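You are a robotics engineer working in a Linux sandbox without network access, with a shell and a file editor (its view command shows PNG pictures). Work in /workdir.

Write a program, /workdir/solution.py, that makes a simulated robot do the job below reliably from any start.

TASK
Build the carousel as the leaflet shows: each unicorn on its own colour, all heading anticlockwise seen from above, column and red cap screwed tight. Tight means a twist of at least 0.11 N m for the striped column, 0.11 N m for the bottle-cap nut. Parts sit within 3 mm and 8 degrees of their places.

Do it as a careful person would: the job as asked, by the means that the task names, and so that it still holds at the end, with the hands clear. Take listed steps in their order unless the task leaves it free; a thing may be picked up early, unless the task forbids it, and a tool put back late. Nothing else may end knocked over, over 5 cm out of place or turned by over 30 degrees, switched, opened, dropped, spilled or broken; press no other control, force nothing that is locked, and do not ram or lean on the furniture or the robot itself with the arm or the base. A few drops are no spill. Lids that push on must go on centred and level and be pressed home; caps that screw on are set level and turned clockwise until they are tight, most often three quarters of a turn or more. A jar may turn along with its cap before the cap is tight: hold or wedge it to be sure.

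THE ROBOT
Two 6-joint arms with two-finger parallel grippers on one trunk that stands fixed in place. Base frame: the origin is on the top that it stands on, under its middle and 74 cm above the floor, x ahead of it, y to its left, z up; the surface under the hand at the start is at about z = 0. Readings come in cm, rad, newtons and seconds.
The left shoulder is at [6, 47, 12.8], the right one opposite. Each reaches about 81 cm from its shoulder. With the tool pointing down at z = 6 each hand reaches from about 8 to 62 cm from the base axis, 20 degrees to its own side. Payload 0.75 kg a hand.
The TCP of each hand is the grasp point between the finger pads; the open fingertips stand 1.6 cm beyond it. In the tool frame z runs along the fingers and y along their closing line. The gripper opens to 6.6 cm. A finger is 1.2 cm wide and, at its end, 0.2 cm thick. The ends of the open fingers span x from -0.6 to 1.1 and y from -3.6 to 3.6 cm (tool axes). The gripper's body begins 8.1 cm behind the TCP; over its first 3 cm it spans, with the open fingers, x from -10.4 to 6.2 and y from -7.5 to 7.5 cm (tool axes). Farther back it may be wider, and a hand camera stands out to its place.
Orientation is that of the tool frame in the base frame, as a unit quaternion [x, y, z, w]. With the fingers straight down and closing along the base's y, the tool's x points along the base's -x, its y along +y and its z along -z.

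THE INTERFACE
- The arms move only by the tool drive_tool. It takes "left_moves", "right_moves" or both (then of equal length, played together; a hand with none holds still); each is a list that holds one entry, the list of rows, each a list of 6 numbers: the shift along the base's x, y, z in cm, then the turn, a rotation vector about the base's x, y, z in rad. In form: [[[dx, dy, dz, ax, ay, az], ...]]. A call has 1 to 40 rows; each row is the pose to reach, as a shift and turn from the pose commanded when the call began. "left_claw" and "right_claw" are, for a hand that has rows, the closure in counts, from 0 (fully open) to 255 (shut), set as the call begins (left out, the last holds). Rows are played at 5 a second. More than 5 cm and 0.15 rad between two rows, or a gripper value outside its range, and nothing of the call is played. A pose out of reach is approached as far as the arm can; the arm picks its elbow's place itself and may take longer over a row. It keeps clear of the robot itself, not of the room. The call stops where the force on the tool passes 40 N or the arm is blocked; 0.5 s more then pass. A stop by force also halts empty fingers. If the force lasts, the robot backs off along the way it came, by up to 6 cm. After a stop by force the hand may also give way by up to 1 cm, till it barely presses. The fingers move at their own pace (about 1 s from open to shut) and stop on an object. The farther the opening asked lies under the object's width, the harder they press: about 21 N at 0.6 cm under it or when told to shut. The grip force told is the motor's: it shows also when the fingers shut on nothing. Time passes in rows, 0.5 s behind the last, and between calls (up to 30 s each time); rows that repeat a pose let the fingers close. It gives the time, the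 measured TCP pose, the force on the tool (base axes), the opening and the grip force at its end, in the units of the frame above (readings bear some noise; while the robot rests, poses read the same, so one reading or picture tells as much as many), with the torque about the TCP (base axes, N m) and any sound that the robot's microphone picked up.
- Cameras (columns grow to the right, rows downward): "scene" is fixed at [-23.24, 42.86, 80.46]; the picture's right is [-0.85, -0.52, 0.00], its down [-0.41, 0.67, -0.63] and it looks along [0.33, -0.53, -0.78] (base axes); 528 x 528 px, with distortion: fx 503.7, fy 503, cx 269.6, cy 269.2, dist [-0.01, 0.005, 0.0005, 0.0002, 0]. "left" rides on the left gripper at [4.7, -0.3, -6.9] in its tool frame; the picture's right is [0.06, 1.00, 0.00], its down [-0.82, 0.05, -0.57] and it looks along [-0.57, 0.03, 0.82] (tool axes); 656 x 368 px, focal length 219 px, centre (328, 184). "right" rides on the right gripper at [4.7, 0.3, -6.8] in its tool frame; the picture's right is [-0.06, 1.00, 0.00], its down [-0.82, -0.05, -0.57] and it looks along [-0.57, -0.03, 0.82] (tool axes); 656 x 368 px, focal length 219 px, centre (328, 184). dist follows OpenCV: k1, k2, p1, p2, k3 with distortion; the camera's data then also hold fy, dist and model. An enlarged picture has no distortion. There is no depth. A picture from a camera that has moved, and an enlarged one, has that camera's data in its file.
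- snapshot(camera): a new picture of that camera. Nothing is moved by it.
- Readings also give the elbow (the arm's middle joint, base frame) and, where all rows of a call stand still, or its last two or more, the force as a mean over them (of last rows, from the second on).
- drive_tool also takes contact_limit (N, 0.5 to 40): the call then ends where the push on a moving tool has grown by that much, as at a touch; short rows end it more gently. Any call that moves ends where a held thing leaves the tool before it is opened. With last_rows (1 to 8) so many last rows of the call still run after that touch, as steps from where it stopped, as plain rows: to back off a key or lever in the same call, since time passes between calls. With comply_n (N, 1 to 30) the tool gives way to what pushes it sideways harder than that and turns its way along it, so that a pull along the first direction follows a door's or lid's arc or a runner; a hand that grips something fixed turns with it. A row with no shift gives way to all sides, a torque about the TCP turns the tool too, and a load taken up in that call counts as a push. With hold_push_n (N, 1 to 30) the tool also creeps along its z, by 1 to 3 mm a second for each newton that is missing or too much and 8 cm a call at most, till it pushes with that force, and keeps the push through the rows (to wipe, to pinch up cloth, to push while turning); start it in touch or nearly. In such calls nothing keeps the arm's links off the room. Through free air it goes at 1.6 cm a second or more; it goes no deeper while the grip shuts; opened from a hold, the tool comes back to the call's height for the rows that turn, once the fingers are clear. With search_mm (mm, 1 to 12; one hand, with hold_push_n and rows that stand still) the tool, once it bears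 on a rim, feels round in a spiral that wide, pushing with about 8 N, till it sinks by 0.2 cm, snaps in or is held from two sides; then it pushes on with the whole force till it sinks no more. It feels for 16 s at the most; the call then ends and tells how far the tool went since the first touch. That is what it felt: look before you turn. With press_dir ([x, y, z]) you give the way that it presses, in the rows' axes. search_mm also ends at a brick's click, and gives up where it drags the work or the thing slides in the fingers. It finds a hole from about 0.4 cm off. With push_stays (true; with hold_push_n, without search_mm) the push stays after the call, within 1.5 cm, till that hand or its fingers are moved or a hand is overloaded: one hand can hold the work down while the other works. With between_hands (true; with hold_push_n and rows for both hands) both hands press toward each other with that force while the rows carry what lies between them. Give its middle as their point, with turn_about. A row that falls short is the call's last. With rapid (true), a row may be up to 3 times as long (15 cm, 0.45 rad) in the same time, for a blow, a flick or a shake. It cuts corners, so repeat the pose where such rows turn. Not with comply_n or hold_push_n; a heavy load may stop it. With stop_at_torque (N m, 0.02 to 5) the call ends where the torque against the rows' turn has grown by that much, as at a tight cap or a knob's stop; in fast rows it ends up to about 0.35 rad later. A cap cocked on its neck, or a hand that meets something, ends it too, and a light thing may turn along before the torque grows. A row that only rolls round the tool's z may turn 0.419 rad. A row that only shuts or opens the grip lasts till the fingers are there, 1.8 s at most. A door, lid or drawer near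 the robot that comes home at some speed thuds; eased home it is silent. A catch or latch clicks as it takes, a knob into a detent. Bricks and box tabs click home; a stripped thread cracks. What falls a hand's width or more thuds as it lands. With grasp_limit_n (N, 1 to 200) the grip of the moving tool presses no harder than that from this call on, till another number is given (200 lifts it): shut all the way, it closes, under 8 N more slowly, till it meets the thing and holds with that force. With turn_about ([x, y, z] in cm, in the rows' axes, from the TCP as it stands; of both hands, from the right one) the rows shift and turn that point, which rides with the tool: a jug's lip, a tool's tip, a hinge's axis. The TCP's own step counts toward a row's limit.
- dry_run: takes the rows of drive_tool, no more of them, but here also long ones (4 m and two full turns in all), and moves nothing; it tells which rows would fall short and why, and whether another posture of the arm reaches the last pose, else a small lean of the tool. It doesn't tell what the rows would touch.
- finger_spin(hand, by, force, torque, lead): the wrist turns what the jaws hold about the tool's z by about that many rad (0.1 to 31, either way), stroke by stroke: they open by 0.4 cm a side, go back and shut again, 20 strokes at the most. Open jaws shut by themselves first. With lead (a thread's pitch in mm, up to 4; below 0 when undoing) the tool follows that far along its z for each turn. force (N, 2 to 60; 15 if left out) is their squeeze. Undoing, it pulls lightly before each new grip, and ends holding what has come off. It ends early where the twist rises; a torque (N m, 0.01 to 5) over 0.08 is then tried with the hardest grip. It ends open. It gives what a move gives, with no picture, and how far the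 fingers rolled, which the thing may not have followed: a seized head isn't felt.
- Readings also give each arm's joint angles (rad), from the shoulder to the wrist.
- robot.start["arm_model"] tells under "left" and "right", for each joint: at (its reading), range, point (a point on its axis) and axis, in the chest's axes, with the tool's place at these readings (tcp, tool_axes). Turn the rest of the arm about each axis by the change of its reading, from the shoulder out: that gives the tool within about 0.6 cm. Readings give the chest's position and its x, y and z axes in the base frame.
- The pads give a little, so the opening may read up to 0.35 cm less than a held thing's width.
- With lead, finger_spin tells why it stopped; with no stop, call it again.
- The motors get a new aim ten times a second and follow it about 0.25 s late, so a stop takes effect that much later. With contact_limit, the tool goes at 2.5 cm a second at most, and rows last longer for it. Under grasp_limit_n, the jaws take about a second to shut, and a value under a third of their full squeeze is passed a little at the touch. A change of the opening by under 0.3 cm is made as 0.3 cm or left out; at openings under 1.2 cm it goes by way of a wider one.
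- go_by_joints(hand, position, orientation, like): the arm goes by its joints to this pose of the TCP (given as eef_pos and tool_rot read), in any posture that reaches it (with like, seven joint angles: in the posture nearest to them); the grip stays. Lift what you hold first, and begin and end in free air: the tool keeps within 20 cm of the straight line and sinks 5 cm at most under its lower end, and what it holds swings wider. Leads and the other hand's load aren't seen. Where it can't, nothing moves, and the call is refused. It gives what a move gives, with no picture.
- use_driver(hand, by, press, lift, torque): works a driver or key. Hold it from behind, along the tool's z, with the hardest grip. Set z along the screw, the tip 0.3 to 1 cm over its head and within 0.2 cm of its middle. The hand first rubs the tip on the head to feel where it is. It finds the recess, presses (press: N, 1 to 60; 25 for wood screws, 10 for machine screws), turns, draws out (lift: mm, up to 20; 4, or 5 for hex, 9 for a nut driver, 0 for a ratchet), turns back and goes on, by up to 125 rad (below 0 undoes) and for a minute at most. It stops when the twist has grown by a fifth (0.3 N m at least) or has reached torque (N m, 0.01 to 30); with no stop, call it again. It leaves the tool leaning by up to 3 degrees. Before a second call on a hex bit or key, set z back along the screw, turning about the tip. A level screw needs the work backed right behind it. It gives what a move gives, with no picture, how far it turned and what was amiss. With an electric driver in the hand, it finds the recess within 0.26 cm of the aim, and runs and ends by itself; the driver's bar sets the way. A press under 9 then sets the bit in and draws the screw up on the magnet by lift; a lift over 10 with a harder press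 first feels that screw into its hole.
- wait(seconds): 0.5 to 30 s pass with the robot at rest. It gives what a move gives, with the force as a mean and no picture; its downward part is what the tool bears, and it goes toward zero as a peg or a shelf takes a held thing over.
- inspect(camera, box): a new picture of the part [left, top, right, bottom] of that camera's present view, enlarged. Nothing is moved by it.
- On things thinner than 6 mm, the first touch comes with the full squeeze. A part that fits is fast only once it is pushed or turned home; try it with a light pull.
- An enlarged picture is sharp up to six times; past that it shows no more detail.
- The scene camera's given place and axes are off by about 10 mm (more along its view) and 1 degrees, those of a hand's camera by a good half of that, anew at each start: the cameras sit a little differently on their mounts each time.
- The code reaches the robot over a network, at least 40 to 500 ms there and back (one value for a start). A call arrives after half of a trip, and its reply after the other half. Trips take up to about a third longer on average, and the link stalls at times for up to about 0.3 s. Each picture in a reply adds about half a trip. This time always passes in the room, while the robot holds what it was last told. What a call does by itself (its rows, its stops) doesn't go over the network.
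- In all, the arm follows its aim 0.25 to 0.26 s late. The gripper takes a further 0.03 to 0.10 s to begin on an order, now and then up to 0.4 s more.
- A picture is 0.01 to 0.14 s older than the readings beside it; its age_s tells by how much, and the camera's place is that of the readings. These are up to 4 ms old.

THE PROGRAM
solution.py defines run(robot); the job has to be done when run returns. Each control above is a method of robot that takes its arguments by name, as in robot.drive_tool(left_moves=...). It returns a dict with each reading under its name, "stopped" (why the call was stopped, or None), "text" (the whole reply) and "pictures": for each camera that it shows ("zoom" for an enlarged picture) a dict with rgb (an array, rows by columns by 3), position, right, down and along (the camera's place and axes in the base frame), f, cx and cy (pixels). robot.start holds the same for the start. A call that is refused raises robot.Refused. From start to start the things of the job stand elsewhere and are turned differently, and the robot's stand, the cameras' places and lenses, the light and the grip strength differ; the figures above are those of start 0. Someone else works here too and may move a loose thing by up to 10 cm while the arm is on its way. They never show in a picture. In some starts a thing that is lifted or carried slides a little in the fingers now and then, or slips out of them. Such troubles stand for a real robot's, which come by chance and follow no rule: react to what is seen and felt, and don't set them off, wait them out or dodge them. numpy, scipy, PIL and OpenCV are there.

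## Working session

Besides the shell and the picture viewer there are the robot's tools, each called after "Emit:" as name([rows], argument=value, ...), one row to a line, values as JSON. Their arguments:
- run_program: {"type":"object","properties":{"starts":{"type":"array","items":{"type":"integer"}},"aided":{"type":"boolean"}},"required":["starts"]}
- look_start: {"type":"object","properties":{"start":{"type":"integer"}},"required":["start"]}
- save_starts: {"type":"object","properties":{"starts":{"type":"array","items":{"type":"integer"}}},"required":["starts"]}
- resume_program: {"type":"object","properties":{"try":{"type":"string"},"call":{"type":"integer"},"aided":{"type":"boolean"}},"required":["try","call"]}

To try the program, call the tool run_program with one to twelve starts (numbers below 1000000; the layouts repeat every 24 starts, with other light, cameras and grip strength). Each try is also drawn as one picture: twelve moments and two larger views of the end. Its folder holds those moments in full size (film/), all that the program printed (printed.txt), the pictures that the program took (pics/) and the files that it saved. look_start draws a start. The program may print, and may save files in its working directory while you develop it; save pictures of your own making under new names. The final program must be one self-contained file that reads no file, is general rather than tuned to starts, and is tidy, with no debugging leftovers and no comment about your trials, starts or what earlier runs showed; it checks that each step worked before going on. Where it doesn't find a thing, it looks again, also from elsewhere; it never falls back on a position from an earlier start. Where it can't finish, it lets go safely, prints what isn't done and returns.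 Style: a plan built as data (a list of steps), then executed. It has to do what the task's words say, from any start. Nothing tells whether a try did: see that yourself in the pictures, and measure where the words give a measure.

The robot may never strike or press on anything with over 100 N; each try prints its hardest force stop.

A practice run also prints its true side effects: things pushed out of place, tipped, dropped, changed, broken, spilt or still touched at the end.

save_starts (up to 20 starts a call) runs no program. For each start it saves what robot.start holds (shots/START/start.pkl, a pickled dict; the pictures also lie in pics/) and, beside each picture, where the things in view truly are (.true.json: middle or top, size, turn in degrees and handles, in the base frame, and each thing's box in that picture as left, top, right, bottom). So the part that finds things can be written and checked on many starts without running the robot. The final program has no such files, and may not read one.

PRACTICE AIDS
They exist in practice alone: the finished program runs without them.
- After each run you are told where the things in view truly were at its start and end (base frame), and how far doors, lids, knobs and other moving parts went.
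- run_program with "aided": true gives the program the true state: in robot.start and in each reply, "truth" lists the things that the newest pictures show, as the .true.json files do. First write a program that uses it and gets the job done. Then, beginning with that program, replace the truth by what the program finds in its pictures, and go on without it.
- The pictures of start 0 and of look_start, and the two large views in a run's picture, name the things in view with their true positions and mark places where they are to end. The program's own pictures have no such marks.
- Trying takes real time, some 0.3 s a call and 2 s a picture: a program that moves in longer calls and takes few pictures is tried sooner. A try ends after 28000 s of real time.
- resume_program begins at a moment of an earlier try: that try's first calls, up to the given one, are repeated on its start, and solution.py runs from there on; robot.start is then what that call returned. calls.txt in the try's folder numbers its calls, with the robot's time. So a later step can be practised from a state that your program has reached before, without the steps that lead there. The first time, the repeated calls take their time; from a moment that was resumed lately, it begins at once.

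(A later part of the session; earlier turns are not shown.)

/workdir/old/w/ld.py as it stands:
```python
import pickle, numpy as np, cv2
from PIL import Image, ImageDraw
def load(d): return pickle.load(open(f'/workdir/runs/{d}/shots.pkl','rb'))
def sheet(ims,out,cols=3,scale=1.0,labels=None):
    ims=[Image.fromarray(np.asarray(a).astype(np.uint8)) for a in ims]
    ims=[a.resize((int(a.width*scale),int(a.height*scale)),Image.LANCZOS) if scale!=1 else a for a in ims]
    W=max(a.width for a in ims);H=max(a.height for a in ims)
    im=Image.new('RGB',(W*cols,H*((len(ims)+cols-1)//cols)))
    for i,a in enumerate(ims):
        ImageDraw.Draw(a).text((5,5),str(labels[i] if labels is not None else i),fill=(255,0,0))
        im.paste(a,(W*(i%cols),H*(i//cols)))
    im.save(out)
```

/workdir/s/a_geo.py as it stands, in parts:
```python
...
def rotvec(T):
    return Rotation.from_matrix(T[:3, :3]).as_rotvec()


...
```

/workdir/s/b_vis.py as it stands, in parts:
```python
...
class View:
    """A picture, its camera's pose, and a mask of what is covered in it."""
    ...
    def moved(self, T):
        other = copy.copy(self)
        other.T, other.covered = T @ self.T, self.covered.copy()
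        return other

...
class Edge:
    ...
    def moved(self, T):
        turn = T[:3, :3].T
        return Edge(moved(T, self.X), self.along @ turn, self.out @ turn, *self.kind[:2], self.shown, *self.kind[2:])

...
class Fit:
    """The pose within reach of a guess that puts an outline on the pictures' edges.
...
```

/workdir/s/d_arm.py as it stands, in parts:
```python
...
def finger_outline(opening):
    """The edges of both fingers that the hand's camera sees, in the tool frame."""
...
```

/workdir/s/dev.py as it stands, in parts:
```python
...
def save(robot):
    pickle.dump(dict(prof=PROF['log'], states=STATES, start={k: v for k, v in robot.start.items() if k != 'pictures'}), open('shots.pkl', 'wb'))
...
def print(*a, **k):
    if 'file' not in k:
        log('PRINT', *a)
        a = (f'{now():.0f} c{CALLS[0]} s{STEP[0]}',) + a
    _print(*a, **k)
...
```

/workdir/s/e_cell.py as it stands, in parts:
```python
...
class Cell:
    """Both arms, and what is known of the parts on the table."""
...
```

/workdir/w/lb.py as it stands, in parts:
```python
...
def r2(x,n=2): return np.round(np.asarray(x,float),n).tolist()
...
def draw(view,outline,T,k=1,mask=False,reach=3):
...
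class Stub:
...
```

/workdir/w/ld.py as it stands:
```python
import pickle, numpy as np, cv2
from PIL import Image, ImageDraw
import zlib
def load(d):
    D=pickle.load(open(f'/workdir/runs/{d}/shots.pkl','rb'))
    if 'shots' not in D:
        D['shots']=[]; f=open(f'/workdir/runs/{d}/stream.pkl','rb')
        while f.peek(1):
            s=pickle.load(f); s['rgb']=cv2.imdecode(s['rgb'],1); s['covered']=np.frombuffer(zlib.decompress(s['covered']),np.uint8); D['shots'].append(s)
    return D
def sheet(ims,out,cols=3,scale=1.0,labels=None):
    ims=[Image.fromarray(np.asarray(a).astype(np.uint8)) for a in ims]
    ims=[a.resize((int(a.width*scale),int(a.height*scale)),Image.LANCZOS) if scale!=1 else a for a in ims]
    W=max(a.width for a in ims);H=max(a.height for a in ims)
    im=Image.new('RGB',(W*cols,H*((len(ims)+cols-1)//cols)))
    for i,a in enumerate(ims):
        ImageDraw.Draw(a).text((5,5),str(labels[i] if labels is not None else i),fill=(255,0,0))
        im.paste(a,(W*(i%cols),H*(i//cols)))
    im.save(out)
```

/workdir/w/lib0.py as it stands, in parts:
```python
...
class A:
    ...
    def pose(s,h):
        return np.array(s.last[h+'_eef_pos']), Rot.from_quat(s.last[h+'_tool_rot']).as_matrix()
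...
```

```bash
cd /workdir; ls runs/062_start128/ runs/062_start128/pics | head -40; sed -n 1,40p runs/062_start128/calls.txt | cut -c1-150; cat s/dev.py
```

```text
runs/062_start128/:
calls.txt
film
film.png
log.txt
pics
printed.txt
shots.pkl
solution.py
stream.pkl

runs/062_start128/pics:
000_left.json
000_left.png
000_right.json
000_right.png
000_scene.json
000_scene.png
006_left.json
006_left.png
009_zoom.json
009_zoom.png
011_zoom.json
011_zoom.png
015_left.json
015_left.png
017_zoom.json
017_zoom.png
020_zoom.json
020_zoom.png
024_zoom.json
024_zoom.png
027_zoom.json
027_zoom.png
029_right.json
029_right.png
032_zoom.json
032_zoom.png
034_zoom.json
034_zoom.png
1 0.8 s go_by_joints
2 4.5 s drive_tool
3 5.3 s go_by_joints
4 8.8 s drive_tool
5 8.9 s snapshot
6 10.3 s drive_tool
7 10.4 s inspect
8 11.8 s drive_tool
9 11.9 s inspect
10 14.4 s drive_tool
11 17.1 s drive_tool
12 17.2 s snapshot
13 19.4 s drive_tool
14 19.5 s inspect
15 23.2 s drive_tool
16 23.3 s inspect
17 29.2 s drive_tool
18 30.6 s drive_tool
19 30.7 s inspect
20 36.0 s drive_tool
21 36.1 s inspect
22 39.7 s drive_tool
23 39.7 s snapshot
24 41.1 s drive_tool
25 41.2 s inspect
26 42.8 s drive_tool
27 42.9 s inspect
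28 45.2 s drive_tool
29 47.5 s drive_tool
30 47.6 s inspect
31 50.9 s drive_tool
32 51.0 s inspect
33 54.6 s drive_tool
34 54.7 s inspect
35 59.0 s drive_tool
36 59.1 s inspect
37 63.0 s drive_tool
38 63.1 s inspect
39 67.9 s drive_tool
40 68.0 s inspect


# ================================================================ development only
import resource, pickle, time, traceback, sys, base64, zlib
SHOTS, CELL, FITS, CALLS, STATES, STEP = [], [], [], [0], {}, [0]
LOG, STREAM = open('log.txt', 'w'), open('stream.pkl', 'wb')
def log(*a):
    print(f'{now():.0f} c{CALLS[0]}', *a, file=LOG, flush=True)
def now():
    return CELL[0].arms[0].readings['time'] if CELL else 0
def r2(x, n=2):
    return np.round(np.asarray(x, float), n).tolist()
def show(T):
    return 'None' if T is None else f'{r2(T[:3,3])} yaw {yaw_of(T):.1f} tilt {r2(np.degrees(T[:2,2]),1)}'
def showgap(g):
    return f'{r2(g[:3])} {r2(np.degrees(g[3:]),1)}'
def force(a):
    return f"F {r2(a.reading('wrist_force'), 1)} M {r2(a.reading('wrist_torque'))} open {a.opening}"
_look = Cell.look
def _look2(self, arm, at=None):
    v = _look(self, arm, at)
    SHOTS.append(dict(rgb=v.image.clip(0, 255).astype(np.uint8), f=v.focal, c=v.centre, T=v.T, lens=arm.lens.T, q=v.q, side=arm.side, opening=arm.opening,
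                      covered=np.packbits(v.covered), tag=sys._getframe(1).f_code.co_name, truth=arm.readings.get('truth'), time=arm.readings['time'],
                      flaws=arm.flaws.copy(), tool=arm.tool, parts={p.name: p.T for p in self.parts}, held=[p.name for p in self.parts if p.held],
                      built=[p.name for p in self.built], call=CALLS[0]))
    pickle.dump(dict(rgb=cv2.imencode('.png', SHOTS[-1].pop('rgb'))[1], covered=zlib.compress(SHOTS[-1].pop('covered').tobytes()), **SHOTS[-1]), STREAM)
    STREAM.flush()
    v.n = len(SHOTS) - 1
    return v
Cell.look = _look2
_init = Cell.__init__
def _init2(self, robot):
    _init(self, robot); CELL[:] = [self]
Cell.__init__ = _init2
def save(robot):
    pickle.dump(dict(prof=PROF['log'], states=STATES, start={k: v for k, v in robot.start.items() if k != 'pictures'}), open('shots.pkl', 'wb'))
def trace(cls, name, after=None):
    inner = getattr(cls, name)
    def outer(self, *a, **k):
        try:
            r = inner(self, *a, **k)
        except Trouble as t:
            log(name, 'FAILED', t, lastfits())
            raise
        text = after(self, r, *a, **k) if after else ''
        if text is not None:
            log(name, text)
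        return r
    setattr(cls, name, outer)
_fit = Fit.__init__
def _fit2(self, views, outline, guess, *a, **k):
    _fit(self, views, outline, guess, *a, **k)
    FITS.append((self.merit, f'[#{",".join(str(getattr(v, "n", "")) for v in views)} sh {self.share:.2f} sup {self.support:.0f} d {showgap(gap_to(guess, self.T))}]'))
Fit.__init__ = _fit2
def lastfits():
    r = f'{len(FITS)}x' + max(FITS)[1] if FITS else ''; FITS.clear()
    return r
TN = {'spacer': 'spacer', 'cap': 'nut', 'deck': 'carousel deck', 'canopy': 'striped canopy', 'column': 'column', 'base': 'carousel base'}
def truly(part):
    name = TN.get(part.name) or part.colour + ' carousel'
    for s in SHOTS[:-3:-1]:
        for x in s['truth'] or []:
            if name in x['name']:
                return f"TRUE {x['centre']} {x['yaw']} {x.get('tilt')}"
    return ''
trace(Job, 'refit', lambda s, r, arm, part, *a: f'{part.name} {lastfits()}')
trace(Job, 'register', lambda s, r, *a: f'{r is not None} {lastfits()}')
trace(Job, 'measure', lambda s, r, arm: f'{lastfits()} off {showgap(gap_to(s.seat(arm.load), arm.load.T))}')
trace(Job, 'take', lambda s, r, arm, part, g: f'{arm.side} {part.name} grip {r2(arm.grip[:3, 3])} {r2(arm.grip[:3, 2])} {force(arm)}')
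trace(Job, 'watch', lambda s, r, arm, *a: f'{r2(arm.tool[:3, 3], 1)} {r2(arm.tool[:3, 2])}')
trace(Job, 'check_load', lambda s, r, arm: None if arm.load.flat else f'{lastfits()} part {show(arm.load.T)} {truly(arm.load)}')
trace(Job, 'insert', lambda s, r, arm, *a: f'{showgap(gap_to(s.seat(arm.load), arm.load.T))} {force(arm)}')
trace(Job, 'press_to', lambda s, r, arm, seat, h, e: f'{r} to {h:.2f} at {s.height(arm.load):.2f} {force(arm)}')
trace(Job, 'gets_home', lambda s, r, arm, seat: f'{r} off {showgap(gap_to(s.seat(arm.load), arm.load.T))}')
trace(Job, 'fit_seated', lambda s, r, arm, part, h: f'{r[0].share:.2f} {showgap(r[1])}')
trace(Job, 'line_up', lambda s, r, arm, *a: '')
TW = []
trace(Arm, 'wring', lambda s, r, *a: f'{r2(r)} {[TW.pop(0) for _ in list(TW)]}')
trace(Arm, 'spin', lambda s, r, *a: f'{r} {r2(s.q[5])} push {a[1]:.2f}')
_relax = Arm.relax
def _relax2(self):
    log('relax', force(self), r2(self.tool[:3, 3]))
    _relax(self)
Arm.relax = _relax2
trace(Arm, 'find_mount', lambda s, r: f'{r:.2f} {r2(s.lens.T[:3, 3])} {lastfits()[:0]}')
trace(Cell, 'find_base', lambda s, r, v: f'{lastfits()}')
trace(Cell, 'adjust', lambda s, r, v: f'{r2(r, 1)}' if len(v) % 4 == 0 else None)
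trace(Cell, 'search', lambda s, r, views, part, *a: f'{part.name} {len(views)} {r2(r[:2])} {show(r[2])} {lastfits()[:0]}' if part.T is not None or r[0] > .25 else None)
trace(Job, 'choose', lambda s, r, parts: None if sys._getframe(2).f_code.co_name in ('deck_marks', 'set_aside') else f'{r[0]:.1f} {r[1] and r[1].side} {r[2] and r[2].name}')
trace(Job, 'turn_deck', lambda s, r, arm, *a: f'deck {show(s.deck.T)} h {s.height(arm.load):.2f} {force(arm)}')
trace(Job, 'regrip', lambda s, r, arm, part: f'{show(part.T)} {truly(part)}')
trace(Job, 'check_seat', lambda s, r, arm, part, *a: f'{part.name} {lastfits()} {show(part.T)} {truly(part)} base {truly(s.base)}')
def alltrue(s):
    return ' '.join(f"{x['name'][:2]}:{x['tilt']}" for x in SHOTS[-1]['truth'] or [] if 'unicorn' in x['name'])
trace(Job, 'leaning', lambda s, r, parts: f'{s.watcher.side} ' + ' '.join(f'{p.colour[:2]} {r2(np.degrees(rotvec(inv(s.seat(p)) @ p.T))[:2], 1)}' for p in parts) + f' -> {[p.colour for p in r]} {alltrue(s)} {lastfits()[:0]}')
trace(Job, 'nudge', lambda s, r, part, more: f'{s.watcher.side} {part.name} {more}')
trace(Job, 'set_aside', lambda s, r, *a: f'{r}')
trace(Job, 'bring_slot_round')
trace(Arm, 'clears_itself', lambda s, r, T: None if r or sys._getframe(5).f_code.co_name != 'put_on' and 0 else f'NO {r2(T[:3, 3], 1)} {r2(T[:3, 2])}')
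trace(Job, 'set_down', lambda s, r, arm: show(s.origin))
trace(Cell, 'travel', lambda *a, **k: None)
_settle = Arm.settle
def _settle2(self, T, *a, **k):
    n = CALLS[0]
    try:
        return _settle(self, T, *a, **k)
    finally:
        log(f'settle n{CALLS[0] - n} {showgap(gap_to(T, self.tool))}' + (f' q {r2(self.q)}' if CALLS[0] - n > 3 else ''))
Arm.settle = _settle2
PROF = dict(cpu=time.process_time(), log=[])
_call = Arm.call
def _call2(self, control, **k):
    CALLS[0] += 1
    w, t, cpu = time.time(), self.readings['time'], time.process_time() - PROF['cpu']
    try:
        r = _call(self, control, **k)
    except Trouble as trouble:
        CALLS[0] -= 1
        log('REFUSED', control, trouble)
        raise
    PROF['cpu'] = time.process_time()
    stack = [f.name for f in traceback.extract_stack()[1:-1]]
    if 'wring' in stack:
        TW.append((round(float(-self.reading('wrist_torque') @ self.tool[:3, 2]), 2), round(float(self.q[5]), 3)))
    PROF['log'].append((control, time.time() - w, self.readings['time'] - t, cpu, stack))
    if r.get('stopped') or 'thud' in r.get('text', '') or 'crack' in r.get('text', ''):
        log('STOPPED', self.side, [s for s in stack if s not in ('outer', '_settle2')][-5:], r.get('stopped'), force(self), [l for l in r['text'].split('\n') if 'thud' in l or 'crack' in l])
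    return r
Arm.call = _call2
def mark(c, label, recover=False):
    name = lambda p: p and p.name
    own = {k: (('part', v.name) if isinstance(v, Part) else ('arm', v.side) if isinstance(v, Arm) else ('misses', [(p.name, T) for p, T in v]) if k == 'misses' else ('plain', v))
           for k, v in vars(c).items() if k not in BASIC}
    STATES[CALLS[0]] = pickle.loads(pickle.dumps(dict(parts={p.name: p.T for p in c.parts}, built=[p.name for p in c.built], step=STEP[0], recover=recover, own=own,
                arms=[dict(flaws=a.flaws, lens=a.lens.T, focal=a.lens.focal, tint=a.tint, load=name(a.load), grip=a.grip, aim=a.aim, trim=a.trim) for a in c.arms])))
    log(f'== {label}')
BASIC = 'arms base deck canopy column unicorns cap spacer parts fixtures built'.split()
_carry = carry_out
def carry_out(job, step, names):
    mark(job, PLAN[STEP[0]][0])
    r = _carry(job, step, names)
    STEP[0] += 1
    return r
_recover = Job.recover
def _recover2(self, *a):
    mark(self, 'recover', True)
    return _recover(self, *a)
Job.recover = _recover2
_print = print
def print(*a, **k):
    if 'file' not in k:
        log('PRINT', *a)
        a = (f'{now():.0f} c{CALLS[0]} s{STEP[0]}',) + a
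    _print(*a, **k)
def resumed(robot):
    """a job with the state that RES holds"""
    start, st, n = pickle.loads(base64.b64decode(RES))
    class R:
        def __getattr__(s, k): return getattr(robot, k)
    r = R(); r.__dict__['start'] = dict(start, **{k: v for k, v in robot.start.items() if k not in ('pictures', 'arm_model')})
    r.start['pictures'] = {h: dict(rgb=np.zeros((368, 656, 3), np.uint8), f=219, cx=328, cy=184, position=[0, 0, 0], right=[1, 0, 0], down=[0, 1, 0], along=[0, 0, 1]) for h in ('left', 'right')}
    c = Job(r); by = {p.name: p for p in c.parts}
    for k, T in st['parts'].items(): by[k].T = T
    c.built = [by[k] for k in st['built']]
    for a, d in zip(c.arms, st['arms']):
        a.flaws, a.lens.T, a.tint, a.load, a.grip = d['flaws'], d['lens'], d['tint'], d['load'] and by[d['load']], d['grip']
        a.lens.focal, a.aim, a.trim = d['focal'], d['aim'], d['trim']
        if a.load: a.load.held = True
    for k, (kind, v) in st.get('own', {}).items():
        setattr(c, k, by[v] if kind == 'part' else c.arms[v == 'right'] if kind == 'arm' else [(by[n], T) for n, T in v] if kind == 'misses' else [] if k == 'misses' else v)
    CALLS[0], STEP[0] = n, st.get('step', 0)
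    return c, r, st
_run = run
def run(robot):
    w = time.time()
    try:
        if 'RES' in globals():
            c, robot, st = resumed(robot)
            if 'experiment' in globals():
                experiment(c)
            else:
                if st.get('recover'):
                    part = c.part
                    try:
                        c.recover()
                        PLAN[STEP[0]][1](c, [p for p in c.parts if p.name in PLAN[STEP[0]][2]])
                        STEP[0] += 1
                    except Trouble as t:
                        print('Trouble', t); return
                while STEP[0] < min(len(PLAN), globals().get('UNTIL', 99)) and carry_out(c, *PLAN[STEP[0]][1:]):
                    pass
        else:
            _run(robot)
    except Exception:
        log(traceback.format_exc())
        print(traceback.format_exc()[-300:])
    finally:
        save(robot)
        print(f'wall {time.time() - w:.0f} peak MB {resource.getrusage(resource.RUSAGE_SELF).ru_maxrss >> 10}')
```

```bash
cd /workdir; cat s/b_vis.py; cat s/a_geo.py
```

```text
# ---------------------------------------------------------------- pictures

# Middle and half width of the hue (degrees), least and most saturation there, and its fall for each degree more.
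PAINTS = {'wood': (39, 15, .26, .56, .014), 'yellow': (54, 12, .47, 1, .014), 'horn': (39, 10, .66, 1, 0),
          'green': (132, 22, .24, 1, 0), 'blue': (202, 14, .26, 1, 0), 'purple': (285, 23, .21, 1, 0),
          'pink': (337, 17, .2, .56, 0), 'red': (3, 9, .56, 1, 0), 'ribs': (2, 12, .25, 1, 0)}


def likeness(rgb, paints):
    """How well colours fit any of the named paints, from 0 to 1. A leading '!' asks for none of them."""
    if paints == 'any':
        return np.ones(rgb.shape[:-1], np.float32)
    hsv = cv2.cvtColor(np.ascontiguousarray(rgb, np.float32).reshape(-1, 1, 3), cv2.COLOR_RGB2HSV)
    h, s, v = np.moveaxis(hsv.reshape(rgb.shape), -1, 0)
    best = np.zeros_like(h)
    for name in paints.lstrip('!').split():
        if name == 'grey':
            match = ramp(s, .32, .18)
        elif name == 'white':
            match = ramp(s, .32, .18) * ramp(v, 50, 80)
        elif name == 'lit':
            match = ramp(v, 55, 75)
        elif name == 'glare':  # so bright that the cool colours cannot be told apart
            match = .7 * ramp(v, 225, 240) * ramp(s, .06, .12) * (h > 150)
        elif name == 'black':
            match = ramp(v, 135, 95) * ramp(s * v, 45, 25)
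        else:
            hue, half, least, most, fall = PAINTS[name]
            off = (h - hue + 180) % 360 - 180
            match = (ramp(np.abs(off), half + 5, half) * ramp(v, 12, 28)
                     * ramp(s + fall * off, least - .08, least + .02) * ramp(s + fall * off, most + .1, most))
        best = np.maximum(best, match)
    return 1 - best if paints[0] == '!' else best


class View:
    """A picture, its camera's pose, and a mask of what is covered in it."""

    def __init__(self, picture):
        self.image = picture['rgb'].astype(np.float32)
        self.focal, self.centre = picture['f'], np.array([picture['cx'], picture['cy']]) - .5
        axes = Rotation.from_matrix(np.c_[picture['right'], picture['down'], picture['along']])
        self.T = pose(picture['position'], axes.as_matrix())
        self.covered = np.zeros(self.image.shape[:2], np.uint8)
        self.smaller = []  # the picture at half the size, once it has been asked for

    def moved(self, T):
        other = copy.copy(self)
        other.T, other.covered = T @ self.T, self.covered.copy()
        return other

    def halved(self):
        if not self.smaller:
            self.smaller += cv2.pyrDown(self.image), []
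        other = copy.copy(self)
        (other.image, other.smaller), other.covered = self.smaller, self.covered[::2, ::2]
        other.focal, other.centre = self.focal / 2, self.centre / 2
        return other

    def eye(self, T):
        """The camera's place in the frame T."""
        return moved(inv(T), self.T[:3, 3])

    def project(self, X):
        d = moved(inv(self.T), X)
        return self.centre + self.focal * d[..., :2] / np.maximum(d[..., 2:], .02)

    def cover(self, points):
        """Masks the convex body that these points span."""
        points = points[moved(inv(self.T), points)[:, 2] > .3]
        if len(points) > 2:
            hull = cv2.convexHull(np.round(self.project(points)).clip(-30000, 30000).astype(np.int32))
            cv2.fillConvexPoly(self.covered, hull, 1)
            cv2.polylines(self.covered, [hull], True, 1, 5)

    def pixels(self, uv):
        height, width = self.covered.shape
        return (uv[..., 1] + .5).clip(0, height - 1).astype(int), (uv[..., 0] + .5).clip(0, width - 1).astype(int)

    def sees(self, uv, margin=2):
        inside = (uv > margin) & (uv < np.array(self.covered.shape[::-1]) - 1 - margin)
        return inside[..., 0] & inside[..., 1] & (self.covered[self.pixels(uv)] == 0)

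    def sample(self, uv):
        return cv2.remap(self.image, uv.astype(np.float32), None, cv2.INTER_CUBIC,
                         borderMode=cv2.BORDER_REPLICATE).clip(0, 255)

    def balance(self, points):
        """Takes most of the colour cast out of the picture, going by what is grey at these points. Gives that cast."""
        uv = self.project(points)
        colours = self.image[self.pixels(uv)]
        greys = colours[self.sees(uv) & (likeness(colours, 'white') > .5)]
        cast = np.median(greys / greys.mean(1, keepdims=True), axis=0) ** .7 if len(greys) > 10 else 1
        self.image = self.image / cast
        return cast

    def paint(self, paints, spread=0):
        """The likeness of each pixel to these paints, at its best within so many pixels."""
        if spread:
            return cv2.dilate(cv2.blur(self.paint(paints), (2, 2)), np.ones((2 * spread + 1,) * 2, np.uint8))
        if paints[0] == '!':
            return 1 - self.paint(paints[1:])
        if paints == 'hole':
            value = cv2.GaussianBlur(self.image.max(2), (0, 0), .6)
            around = cv2.morphologyEx(value, cv2.MORPH_CLOSE, np.ones((int(self.focal / 9) | 1,) * 2, np.uint8))
            return ramp(value / (around + 1), .8, .5)
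        return likeness(self.image, paints)


class Edge:
    """Points of an outline, the step from each to the next, the way out of it, and the paints on its two sides."""

    def __init__(self, X, along, out, inside='any', outside='any', shown=True, weight=1., darker=0):
        self.X, self.along, self.out = X, np.broadcast_to(along, X.shape), np.broadcast_to(out, X.shape)
        self.kind = inside, outside, weight, darker
        self.shown = np.ones(len(X), bool) & shown

    def moved(self, T):
        turn = T[:3, :3].T
        return Edge(moved(T, self.X), self.along @ turn, self.out @ turn, *self.kind[:2], self.shown, *self.kind[2:])

    def facing(self, eye, sign=1, least=0.):
        self.shown &= sign * (unit(eye - self.X) * self.out).sum(1) > least
        return self


def merged(edges):
    """The shown points of these edges, as one edge of each kind."""
    return [Edge(*(np.concatenate([getattr(edge, name)[edge.shown] for edge in edges if edge.kind == kind])
                   for name in ('X', 'along', 'out')), *kind[:2], True, *kind[2:])
            for kind in dict.fromkeys(edge.kind for edge in edges)]


def circle(radius, z, n, *paints, arc=(0, 2 * np.pi), **more):
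    u = ring(n, *arc)
    return Edge(u * radius + z * UP, np.cross(UP, u) * radius * (arc[1] - arc[0]) / n, u, *paints, **more)


def line(a, b, n, out, *paints, **more):
    a, b = np.asarray(a, float), np.asarray(b, float)
    return Edge(a + np.outer((np.arange(n) + .5) / n, b - a), (b - a) / n, np.asarray(out, float), *paints, **more)


def flanks(radius, low, high, eye, n, *paints, **more):
    """The two sides of an upright cylinder, as the eye sees them."""
    distance = max(norm(eye[:2]), 1e-6)
    spread = np.arccos(min(radius / distance, 1))
    ways = [bearing(np.degrees(np.arctan2(eye[1], eye[0]) + sign * spread)) for sign in (-1, 1)]
    return [line(u * radius + low * UP, u * radius + high * UP, n, u, *paints, shown=distance > 1.3 * radius, **more)
            for u in ways]


def rounded_rim(radius, z, rounding, eye, n, *paints, **more):
    """The upper rim of a cylinder with a rounded edge, where it is a silhouette."""
    u = ring(n)
    core = u * (radius - rounding) + (z - rounding) * UP
    outward, upward = ((eye - core) * u).sum(1), eye[2] - core[:, 2]
    slope = np.arctan2(upward, outward) - np.arccos(np.minimum(rounding / np.hypot(outward, upward), 1))
    normal = u * np.cos(slope)[:, None] + np.outer(np.sin(slope), UP)
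    return Edge(core + rounding * normal, np.cross(UP, u) * radius * 2 * np.pi / n, normal, *paints,
                shown=(slope > 0) & (slope < np.pi / 2), **more)


def find_edges(view, edges, T, reach):
    """Seeks the picture's edge across each outline point, up to reach pixels away.

    Gives the points, their finds, normals and weights, and the weight of all that was sought."""
    across = np.arange(-int(reach) - 4, int(reach) + 4.1, .5)
    found, sought = [(np.zeros((0, 3)), np.zeros((0, 2)), np.zeros((0, 2)), np.zeros(0))], 0.
    for edge in merged(edges):
        inside, outside, weight, darker = edge.kind
        uv = view.project(moved(T, edge.X))
        use = view.sees(uv, 3)
        if not use.any():
            continue
        X, uv = edge.X[use], uv[use]
        tangent = view.project(moved(T, X + .1 * edge.along[use])) - uv
        weight, tangent = weight * np.minimum(norm(tangent) / .3, 1), unit(tangent)
        normal = tangent[:, ::-1] * [1, -1]
        normal[((view.project(moved(T, X + .01 * edge.out[use])) - uv) * normal).sum(1) < 0] *= -1
        spots = uv[:, None] + across[:, None] * normal[:, None]
        profile = sum(view.sample(spots + k * tangent[:, None]) for k in (-1, 0, 1)) / 3
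        change = np.roll(profile, -2, 1) - np.roll(profile, 2, 1)
        light = change.mean(2)
        strength = np.sqrt(light ** 2 + 2 * ((change - light[..., None]) ** 2).sum(2))
        score = np.sqrt(ramp(strength / (profile.mean(2) + 30), .03, .25))
        score *= np.roll(likeness(profile, inside), 4, 1) * np.roll(likeness(profile, outside), -4, 1)
        score *= (strength >= np.roll(strength, 1, 1)) & (strength >= np.roll(strength, -1, 1))
        score *= (darker * light >= 0) & (np.abs(across) <= reach) & view.sees(spots)
        row = np.arange(len(X))
        best = np.argmax(score * np.exp(-.7 * (across / reach) ** 2), 1).clip(1, len(across) - 2)
        before, peak, after = (strength[row, best + k] for k in (-1, 0, 1))
        offset = across[best] + .25 * np.clip((before - after) / np.minimum(before - 2 * peak + after, -1e-3), -1, 1)
        good = score[row, best] > .2
        sought += weight.sum()
        found.append((X[good], (uv + offset[:, None] * normal)[good], normal[good], (weight * score[row, best])[good]))
    return [np.concatenate(column) for column in zip(*found)], sought


class Fit:
    """The pose within reach of a guess that puts an outline on the pictures' edges.

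    slack is the spread of the guess along and about its own axes (cm, rad). share tells how much of the visible
    outline lies on edges, and support how much outline that is."""

    def __init__(self, views, outline, guess, slack, reach=.6):
        prior = np.diag(1 / np.r_[np.broadcast_to(slack[0], 3), np.broadcast_to(slack[1], 3)] ** 2)
        T, rounds_left = guess, 2
        while rounds_left:
            finds, widest = [], 0
            for view in views:
                edges = outline(view.eye(T))
                pixels = reach * view.focal / np.median(norm(np.concatenate([edge.X for edge in edges]) - view.eye(T)))
                widest = max(widest, pixels)
                while pixels > 9:
                    view, pixels = view.halved(), pixels / 2
                finds.append((view, max(pixels, 2.5), *find_edges(view, edges, T, max(pixels, 2.5))))
            for turn in range(4):
                off = inv(guess) @ T
                H, b, self.support = prior.copy(), -prior @ np.r_[off[:3, 3], rotvec(off)], 0.
                for view, pixels, (X, uv, normal, weight), _ in finds:
                    seen, scale = inv(view.T) @ T, max(.5, pixels / (1 + 1.3 * turn))
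                    d = moved(seen, X)
                    miss = ((uv - view.project(moved(T, X))) * normal).sum(1)
                    G = np.c_[normal, -(normal * d[:, :2]).sum(1) / d[:, 2]] * (view.focal / d[:, 2:]) @ seen[:3, :3]
                    J = np.c_[G, np.cross(X, G)]
                    w = weight / (1 + (miss / scale) ** 2) ** 2 / (2 * scale) ** 2
                    H += J.T @ (J * w[:, None])
                    b += J.T @ (w * miss)
                    self.support += weight[np.abs(miss) < 1.2].sum()
                step = np.linalg.solve(H, b)
                T = T @ pose(step[:3], step[3:])
            rounds_left -= widest < 4
            reach *= .6
        self.T, self.spread = T, np.sqrt(np.diag(np.linalg.inv(H)))
        self.sought = sum(find[3] for find in finds)
        self.share = self.support / max(self.sought, 1)
        self.merit = self.support * self.share


def best_fit(views, outline, guesses, slack, reach, enough):
    """The fit from the first guess that is good enough, or else the best. A later guess has to be clearly better."""
    fits = []
    for guess in guesses:
        fits.append(Fit(views, outline, guess, slack, reach))
        if fits[-1].share > enough:
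            break
    return max(fits, key=lambda fit: fit.merit * (1.15 if fit is fits[0] else 1))
"""Builds the unicorn carousel: spacer, deck, column, five unicorns, canopy and cap. Lengths are in cm."""
import copy
from contextlib import suppress
from functools import cache

import cv2
import numpy as np
from numpy.linalg import inv
from scipy.optimize import least_squares
from scipy.spatial.transform import Rotation


class Trouble(Exception):
    """A step did not go as it should."""


# ---------------------------------------------------------------- geometry

UP = np.array([0., 0., 1.])


def norm(v):
    return np.linalg.norm(v, axis=-1)


def unit(v):
    v = np.asarray(v, float)
    return v / np.maximum(norm(v), 1e-9)[..., None]


def ramp(x, a, b):
    return np.clip((x - a) / (b - a), 0, 1)


def wrap(angle):
    return (angle + np.pi) % (2 * np.pi) - np.pi


def pose(place=(0, 0, 0), turn=(0, 0, 0)):
    """A 4 x 4 pose from a place and a rotation vector or matrix."""
    T, turn = np.eye(4), np.array(turn, float)
    T[:3, :3] = turn if turn.ndim == 2 else cv2.Rodrigues(turn)[0]
    T[:3, 3] = place
    return T


def moved(T, X):
    return np.asarray(X, float) @ T[:3, :3].T + T[:3, 3]


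def rotvec(T):
    return Rotation.from_matrix(T[:3, :3]).as_rotvec()


def gap_to(A, B):
    """The shift and the turn that lead from pose A to pose B."""
    return np.r_[B[:3, 3] - A[:3, 3], rotvec(B @ inv(A))]


def shifted(T, by):
    return pose(by) @ T


def raised(T, height):
    return shifted(T, height * UP)


def between(A, B, share):
    gap = gap_to(A, B) * share
    return pose(A[:3, 3] + gap[:3], pose(turn=gap[3:])[:3, :3] @ A[:3, :3])


def yawed(degrees, place=(0, 0, 0)):
    return pose(place, np.radians(degrees) * UP)


def yaw_of(T):
    return np.degrees(np.arctan2(T[1, 0] - T[0, 1], T[0, 0] + T[1, 1]))


def tilt_of(T):
    return np.degrees(np.arccos(np.clip(T[2, 2], -1, 1)))


def hand_pose(place, yaw, pitch=0):
    """Fingers down, the camera looking toward yaw, and the fingertips swung that way by pitch (degrees)."""
    return yawed(yaw, place) @ pose(turn=(0, np.radians(180 - pitch), 0))


def ring(n, start=0, end=2 * np.pi):
    a = start + (end - start) * (np.arange(n) + .5) / n
    return np.c_[np.cos(a), np.sin(a), 0 * a]


def bearing(degrees):
    return yawed(degrees)[:3, 0]
```

```bash
cd /workdir; ls runs/062_start128/pics | sed -n 19,32p; python -c "
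from PIL import Image
import glob
fs=['runs/062_start128/pics/'+n for n in ['029_right.png','032_zoom.png','034_zoom.png','006_left.png']]
ims=[Image.open(f).convert('RGB') for f in fs]
print([i.size for i in ims])
W=Image.new('RGB',(1312,736))
for k,i in enumerate(ims): W.paste(i.resize((656,368)),((k%2)*656,(k//2)*368))
W.save('w/a.png')
"; cat runs/062_start128/pics/029_right.json; cat runs/062_start128/pics/032_zoom.json
```

```text
024_zoom.json
024_zoom.png
027_zoom.json
027_zoom.png
029_right.json
029_right.png
032_zoom.json
032_zoom.png
034_zoom.json
034_zoom.png
038_zoom.json
038_zoom.png
040_zoom.json
040_zoom.png
[(656, 368), (656, 368), (656, 368), (656, 368)]
{"position": [17.21, -31.96, 30.58], "right": [-0.917, 0.3987, -0.0029], "down": [0.3246, 0.7509, 0.5752], "along": [0.2316, 0.5266, -0.818], "f": 218.6, "cx": 328.0, "cy": 184.0, "age_s": 0.042}{"position": [17.21, -31.96, 30.58], "right": [-0.917, 0.3987, -0.003], "down": [0.3245, 0.7509, 0.5753], "along": [0.2317, 0.5266, -0.8179], "f": 543.4, "cx": 323.0, "cy": 193.9, "age_s": 0.034}
```

View /workdir/w/a.png

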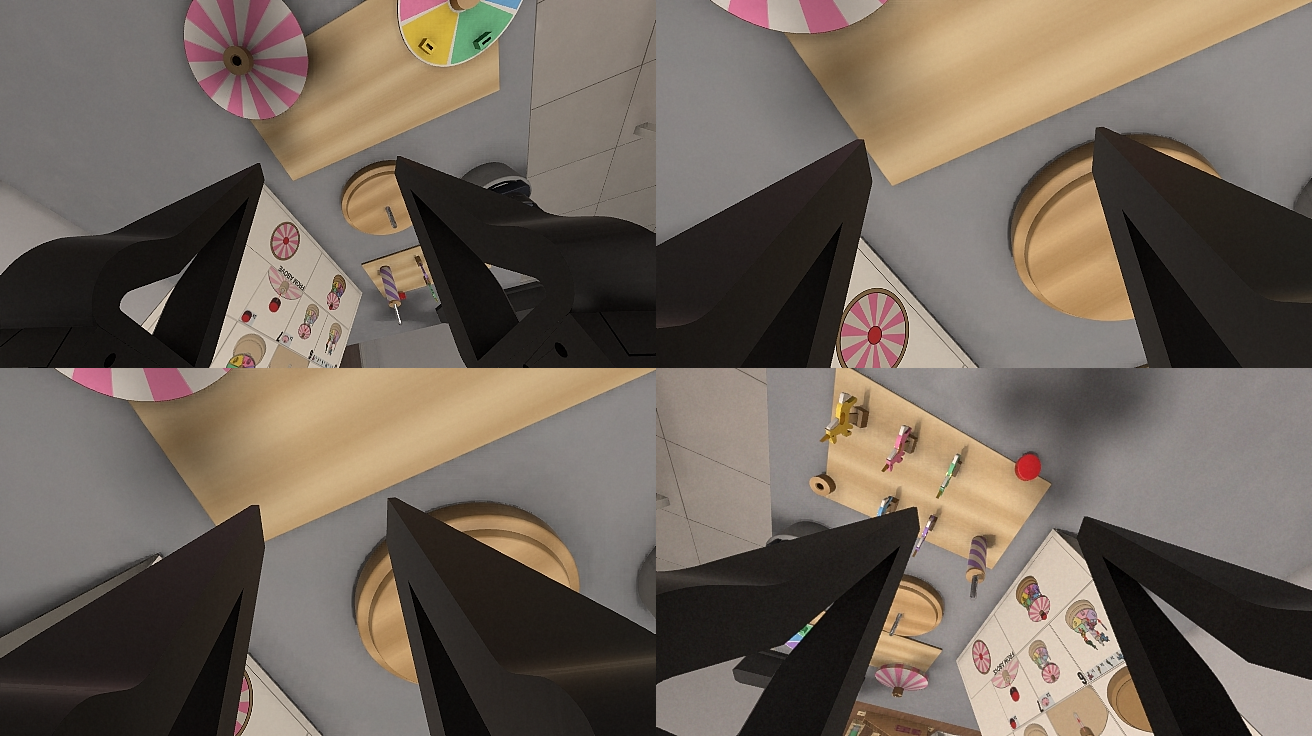

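```bash
cd /workdir/w; cat lb.py | head -60; grep -h find_mount ../runs/0[456]*/log.txt | sed 's/.*find_mount//' | tr -d '[],' | awk '{print $2,$3,$4}' > /tmp/mounts.txt; python -c "
import numpy as np
m=np.loadtxt('/tmp/mounts.txt'); m=np.unique(m,axis=0); print(len(m)); m[:,1]=abs(m[:,1]); print(m.mean(0), m.std(0), m.min(0), m.max(0))"
```

```text
import os,sys,pickle,glob
os.chdir('/workdir/w')
for f in sorted(glob.glob('/workdir/s/[a-z]_*.py')): exec(compile(open(f).read(),f,'exec'))
from ld import load,sheet
def r2(x,n=2): return np.round(np.asarray(x,float),n).tolist()
def show(T): return f'{r2(T[:3,3])} yaw {yaw_of(T):.1f} tilt {r2(np.degrees(T[:2,2]),1)}'
def view_of(s):
    if 'position' in s: return View(s)
    v=View.__new__(View); v.image=s['rgb'].astype(np.float32); v.focal=s['f']; v.centre=s['c']; v.T=s['T']; v.smaller=[]
    v.covered=np.unpackbits(s['covered'])[:v.image[...,0].size].reshape(v.image.shape[:2]); v.q=s.get('q'); return v
def truth(L,name):
    if isinstance(L,dict): L=L['start']['truth']
    return [x for x in L if name in x['name']][0]
def draw(view,outline,T,k=1,mask=False,reach=3):
    im=view.image.copy()
    if mask: im[view.covered>0]=im[view.covered>0]*.6+[0,0,80]
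    im=cv2.resize(im.clip(0,255).astype(np.uint8),None,fx=k,fy=k,interpolation=cv2.INTER_CUBIC)
    if outline is None: return im
    E=outline(view.eye(T))
    dot=lambda u,c,r:cv2.circle(im,tuple(np.round(((u+.5)*k-.5)*16).astype(int)),r,c,-1,cv2.LINE_AA,4)
    for e in E:
        for u in view.project(moved(T,e.X[e.shown])):
            if np.abs(u).max()<5000: dot(u,(255,0,0),14)
    for u in find_edges(view,E,T,reach)[0][1]: dot(u,(0,255,0),10)
    return im
class Stub:
    def __init__(s,D,k=0):
        s.start=dict(D['start'],pictures=pickle.load(open(f'/workdir/shots/{k}/start.pkl','rb'))['pictures'])
def cell_of(D):
    c=Cell(Stub(D))
    for a in c.arms:
        sh=[s for s in D['shots'] if s['side']==a.side]
        if sh: a.lens.T=sh[-1]['lens']; a.flaws=sh[-1]['flaws']
    return c
def load2(d): return pickle.load(open(f'/workdir/runs/{d}/shots2.pkl','rb'))
TN={'spacer':'spacer','cap':'nut','deck':'carousel deck','canopy':'striped canopy','column':'column','base':'carousel base'}
def true_pose(D,part):
    t=truth(D,TN.get(part.name) or part.colour+' carousel'); c=np.array(t['centre']); h=t['size'][2]
    return yawed(t['yaw']-90*(part.name=='deck'),c-[0,0,h/2]),t
def job_of(D,s=None):
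    c=Job(Stub(D)); s=s or D['shots'][-1]
    for p in c.parts: p.T=s["parts"][p.name]; p.held=p.name in s.get('held',[])
    c.built=[part_of(c,n) for n in s.get('built',['base'])]
    return c
def part_of(c,name): return [p for p in c.parts if p.name.startswith(name)][0]
def overlay(D,i,names,mask=True,k=1,reach=.6):
    """fits each named part alone and draws it"""
    s=D['shots'][i]; c=job_of(D,s); v=view_of(s); E=[]; txt=str(i)
    for n in names:
        p=part_of(c,n); o=c.outline([p],p.T); f=Fit([v],o,p.T,(.5,p.slack),reach); txt+=f' {n} {f.share:.2f} {f.support:.0f}'
        E+=[e.moved(f.T) for e in o(v.eye(f.T))]
    return draw(v,lambda e:E,pose(),k,mask),txt
194
[ 4.87118557  0.36948454 -6.82768041] [0.46046496 0.25049383 0.56955968] [ 3.55  0.01 -8.07] [ 5.85  1.1  -5.4 ]
```

```bash
cd /workdir/w; cat > t30.py <<'EOF'
from lb import *
import json, time
from PIL import Image
def pic(run,n):
    f=glob.glob(f'/workdir/runs/{run}/pics/{n}_*.json')[0]
    d=json.load(open(f)); d['rgb']=np.array(Image.open(f[:-4]+'png').convert('RGB')); return d
run='062_start128'
D=load(run)
c=Cell(Stub(D)); a=c.arms[1]
print(D['start']['right_opening'])
v=View(pic(run,'029')); 
s=[s for s in D['shots'] if s['side']=='right'][0]
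# nominal lens
Dn=pickle.load(open('/workdir/shots/0/start.pkl','rb'))
R=Rotation.from_quat(D['start']['right_tool_rot']).as_matrix()
p0=json.load(open(f'/workdir/runs/{run}/pics/000_right.json')); p0['rgb']=v.image
v0=View(p0).moved(inv(pose(D['start']['right_eef_pos'],R)))
print('nominal',r2(v0.T[:3,3]), v0.focal)
v.T=v0.T
res=[]
t=time.time()
for x in np.arange(-2.1,2.2,.7):
  for y in (-1.4,-.7,0,.7,1.4):
    for z in (-1.6,-.8,0,.8,1.6):
        f=Fit([v],lambda e:finger_outline(6.6),pose((x,y,z)),(.5,.01)); res.append((f.support,f.share,(x,y,z),f.T))
print(time.time()-t)
res.sort(key=lambda r:-r[0])
for r in res[:12]: print(r2(r[:2]),r2(r[2]),r2(r[3][:3,3]),r2(np.degrees(rotvec(r[3])),1), r2((inv(r[3])@v.T)[:3,3]))
Image.fromarray(draw(v,lambda e:finger_outline(6.6),res[0][3],2)).save('a.png')
EOF
python t30.py
```

```text
6.61
nominal [4.36, 0.28, -6.5] 218.6
2.2219600677490234
[114.64, 0.99] [-1.4, 0.0, 0.0] [-1.75, -0.06, 1.15] [-0.1, 0.4, 0.2] [6.16, 0.33, -7.6]
[114.6, 0.99] [-1.4, 0.0, 0.8] [-1.75, -0.06, 1.15] [-0.1, 0.4, 0.2] [6.17, 0.33, -7.6]
[114.59, 0.99] [-1.4, -0.7, 0.8] [-1.75, -0.06, 1.15] [-0.1, 0.4, 0.2] [6.17, 0.33, -7.6]
[114.58, 0.99] [-1.4, 0.7, 0.8] [-1.75, -0.06, 1.15] [-0.1, 0.4, 0.2] [6.17, 0.33, -7.6]
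[114.58, 0.99] [-2.1, -0.7, 0.8] [-1.75, -0.06, 1.15] [-0.1, 0.4, 0.2] [6.16, 0.33, -7.6]
[114.57, 0.99] [-2.1, 0.0, 0.8] [-1.75, -0.06, 1.16] [-0.1, 0.4, 0.2] [6.16, 0.33, -7.6]
[114.54, 0.99] [-1.4, -0.7, 1.6] [-1.75, -0.06, 1.16] [-0.1, 0.4, 0.2] [6.17, 0.33, -7.61]
[114.52, 0.99] [-1.4, 0.0, 1.6] [-1.75, -0.06, 1.16] [-0.1, 0.4, 0.2] [6.17, 0.33, -7.61]
[114.52, 0.99] [-2.1, 0.0, 1.6] [-1.75, -0.06, 1.16] [-0.1, 0.4, 0.2] [6.17, 0.33, -7.61]
[114.51, 0.99] [-2.1, -0.7, 1.6] [-1.75, -0.06, 1.16] [-0.1, 0.4, 0.2] [6.16, 0.33, -7.61]
[83.92, 0.5] [-0.0, 1.4, -1.6] [-0.1, 0.97, -2.03] [0.1, 0.3, -0.1] [4.48, -0.69, -4.44]
[81.02, 0.67] [-1.4, -0.7, 0.0] [-1.62, -0.15, 0.83] [-0.1, 0.4, -0.4] [6.03, 0.49, -7.28]
```

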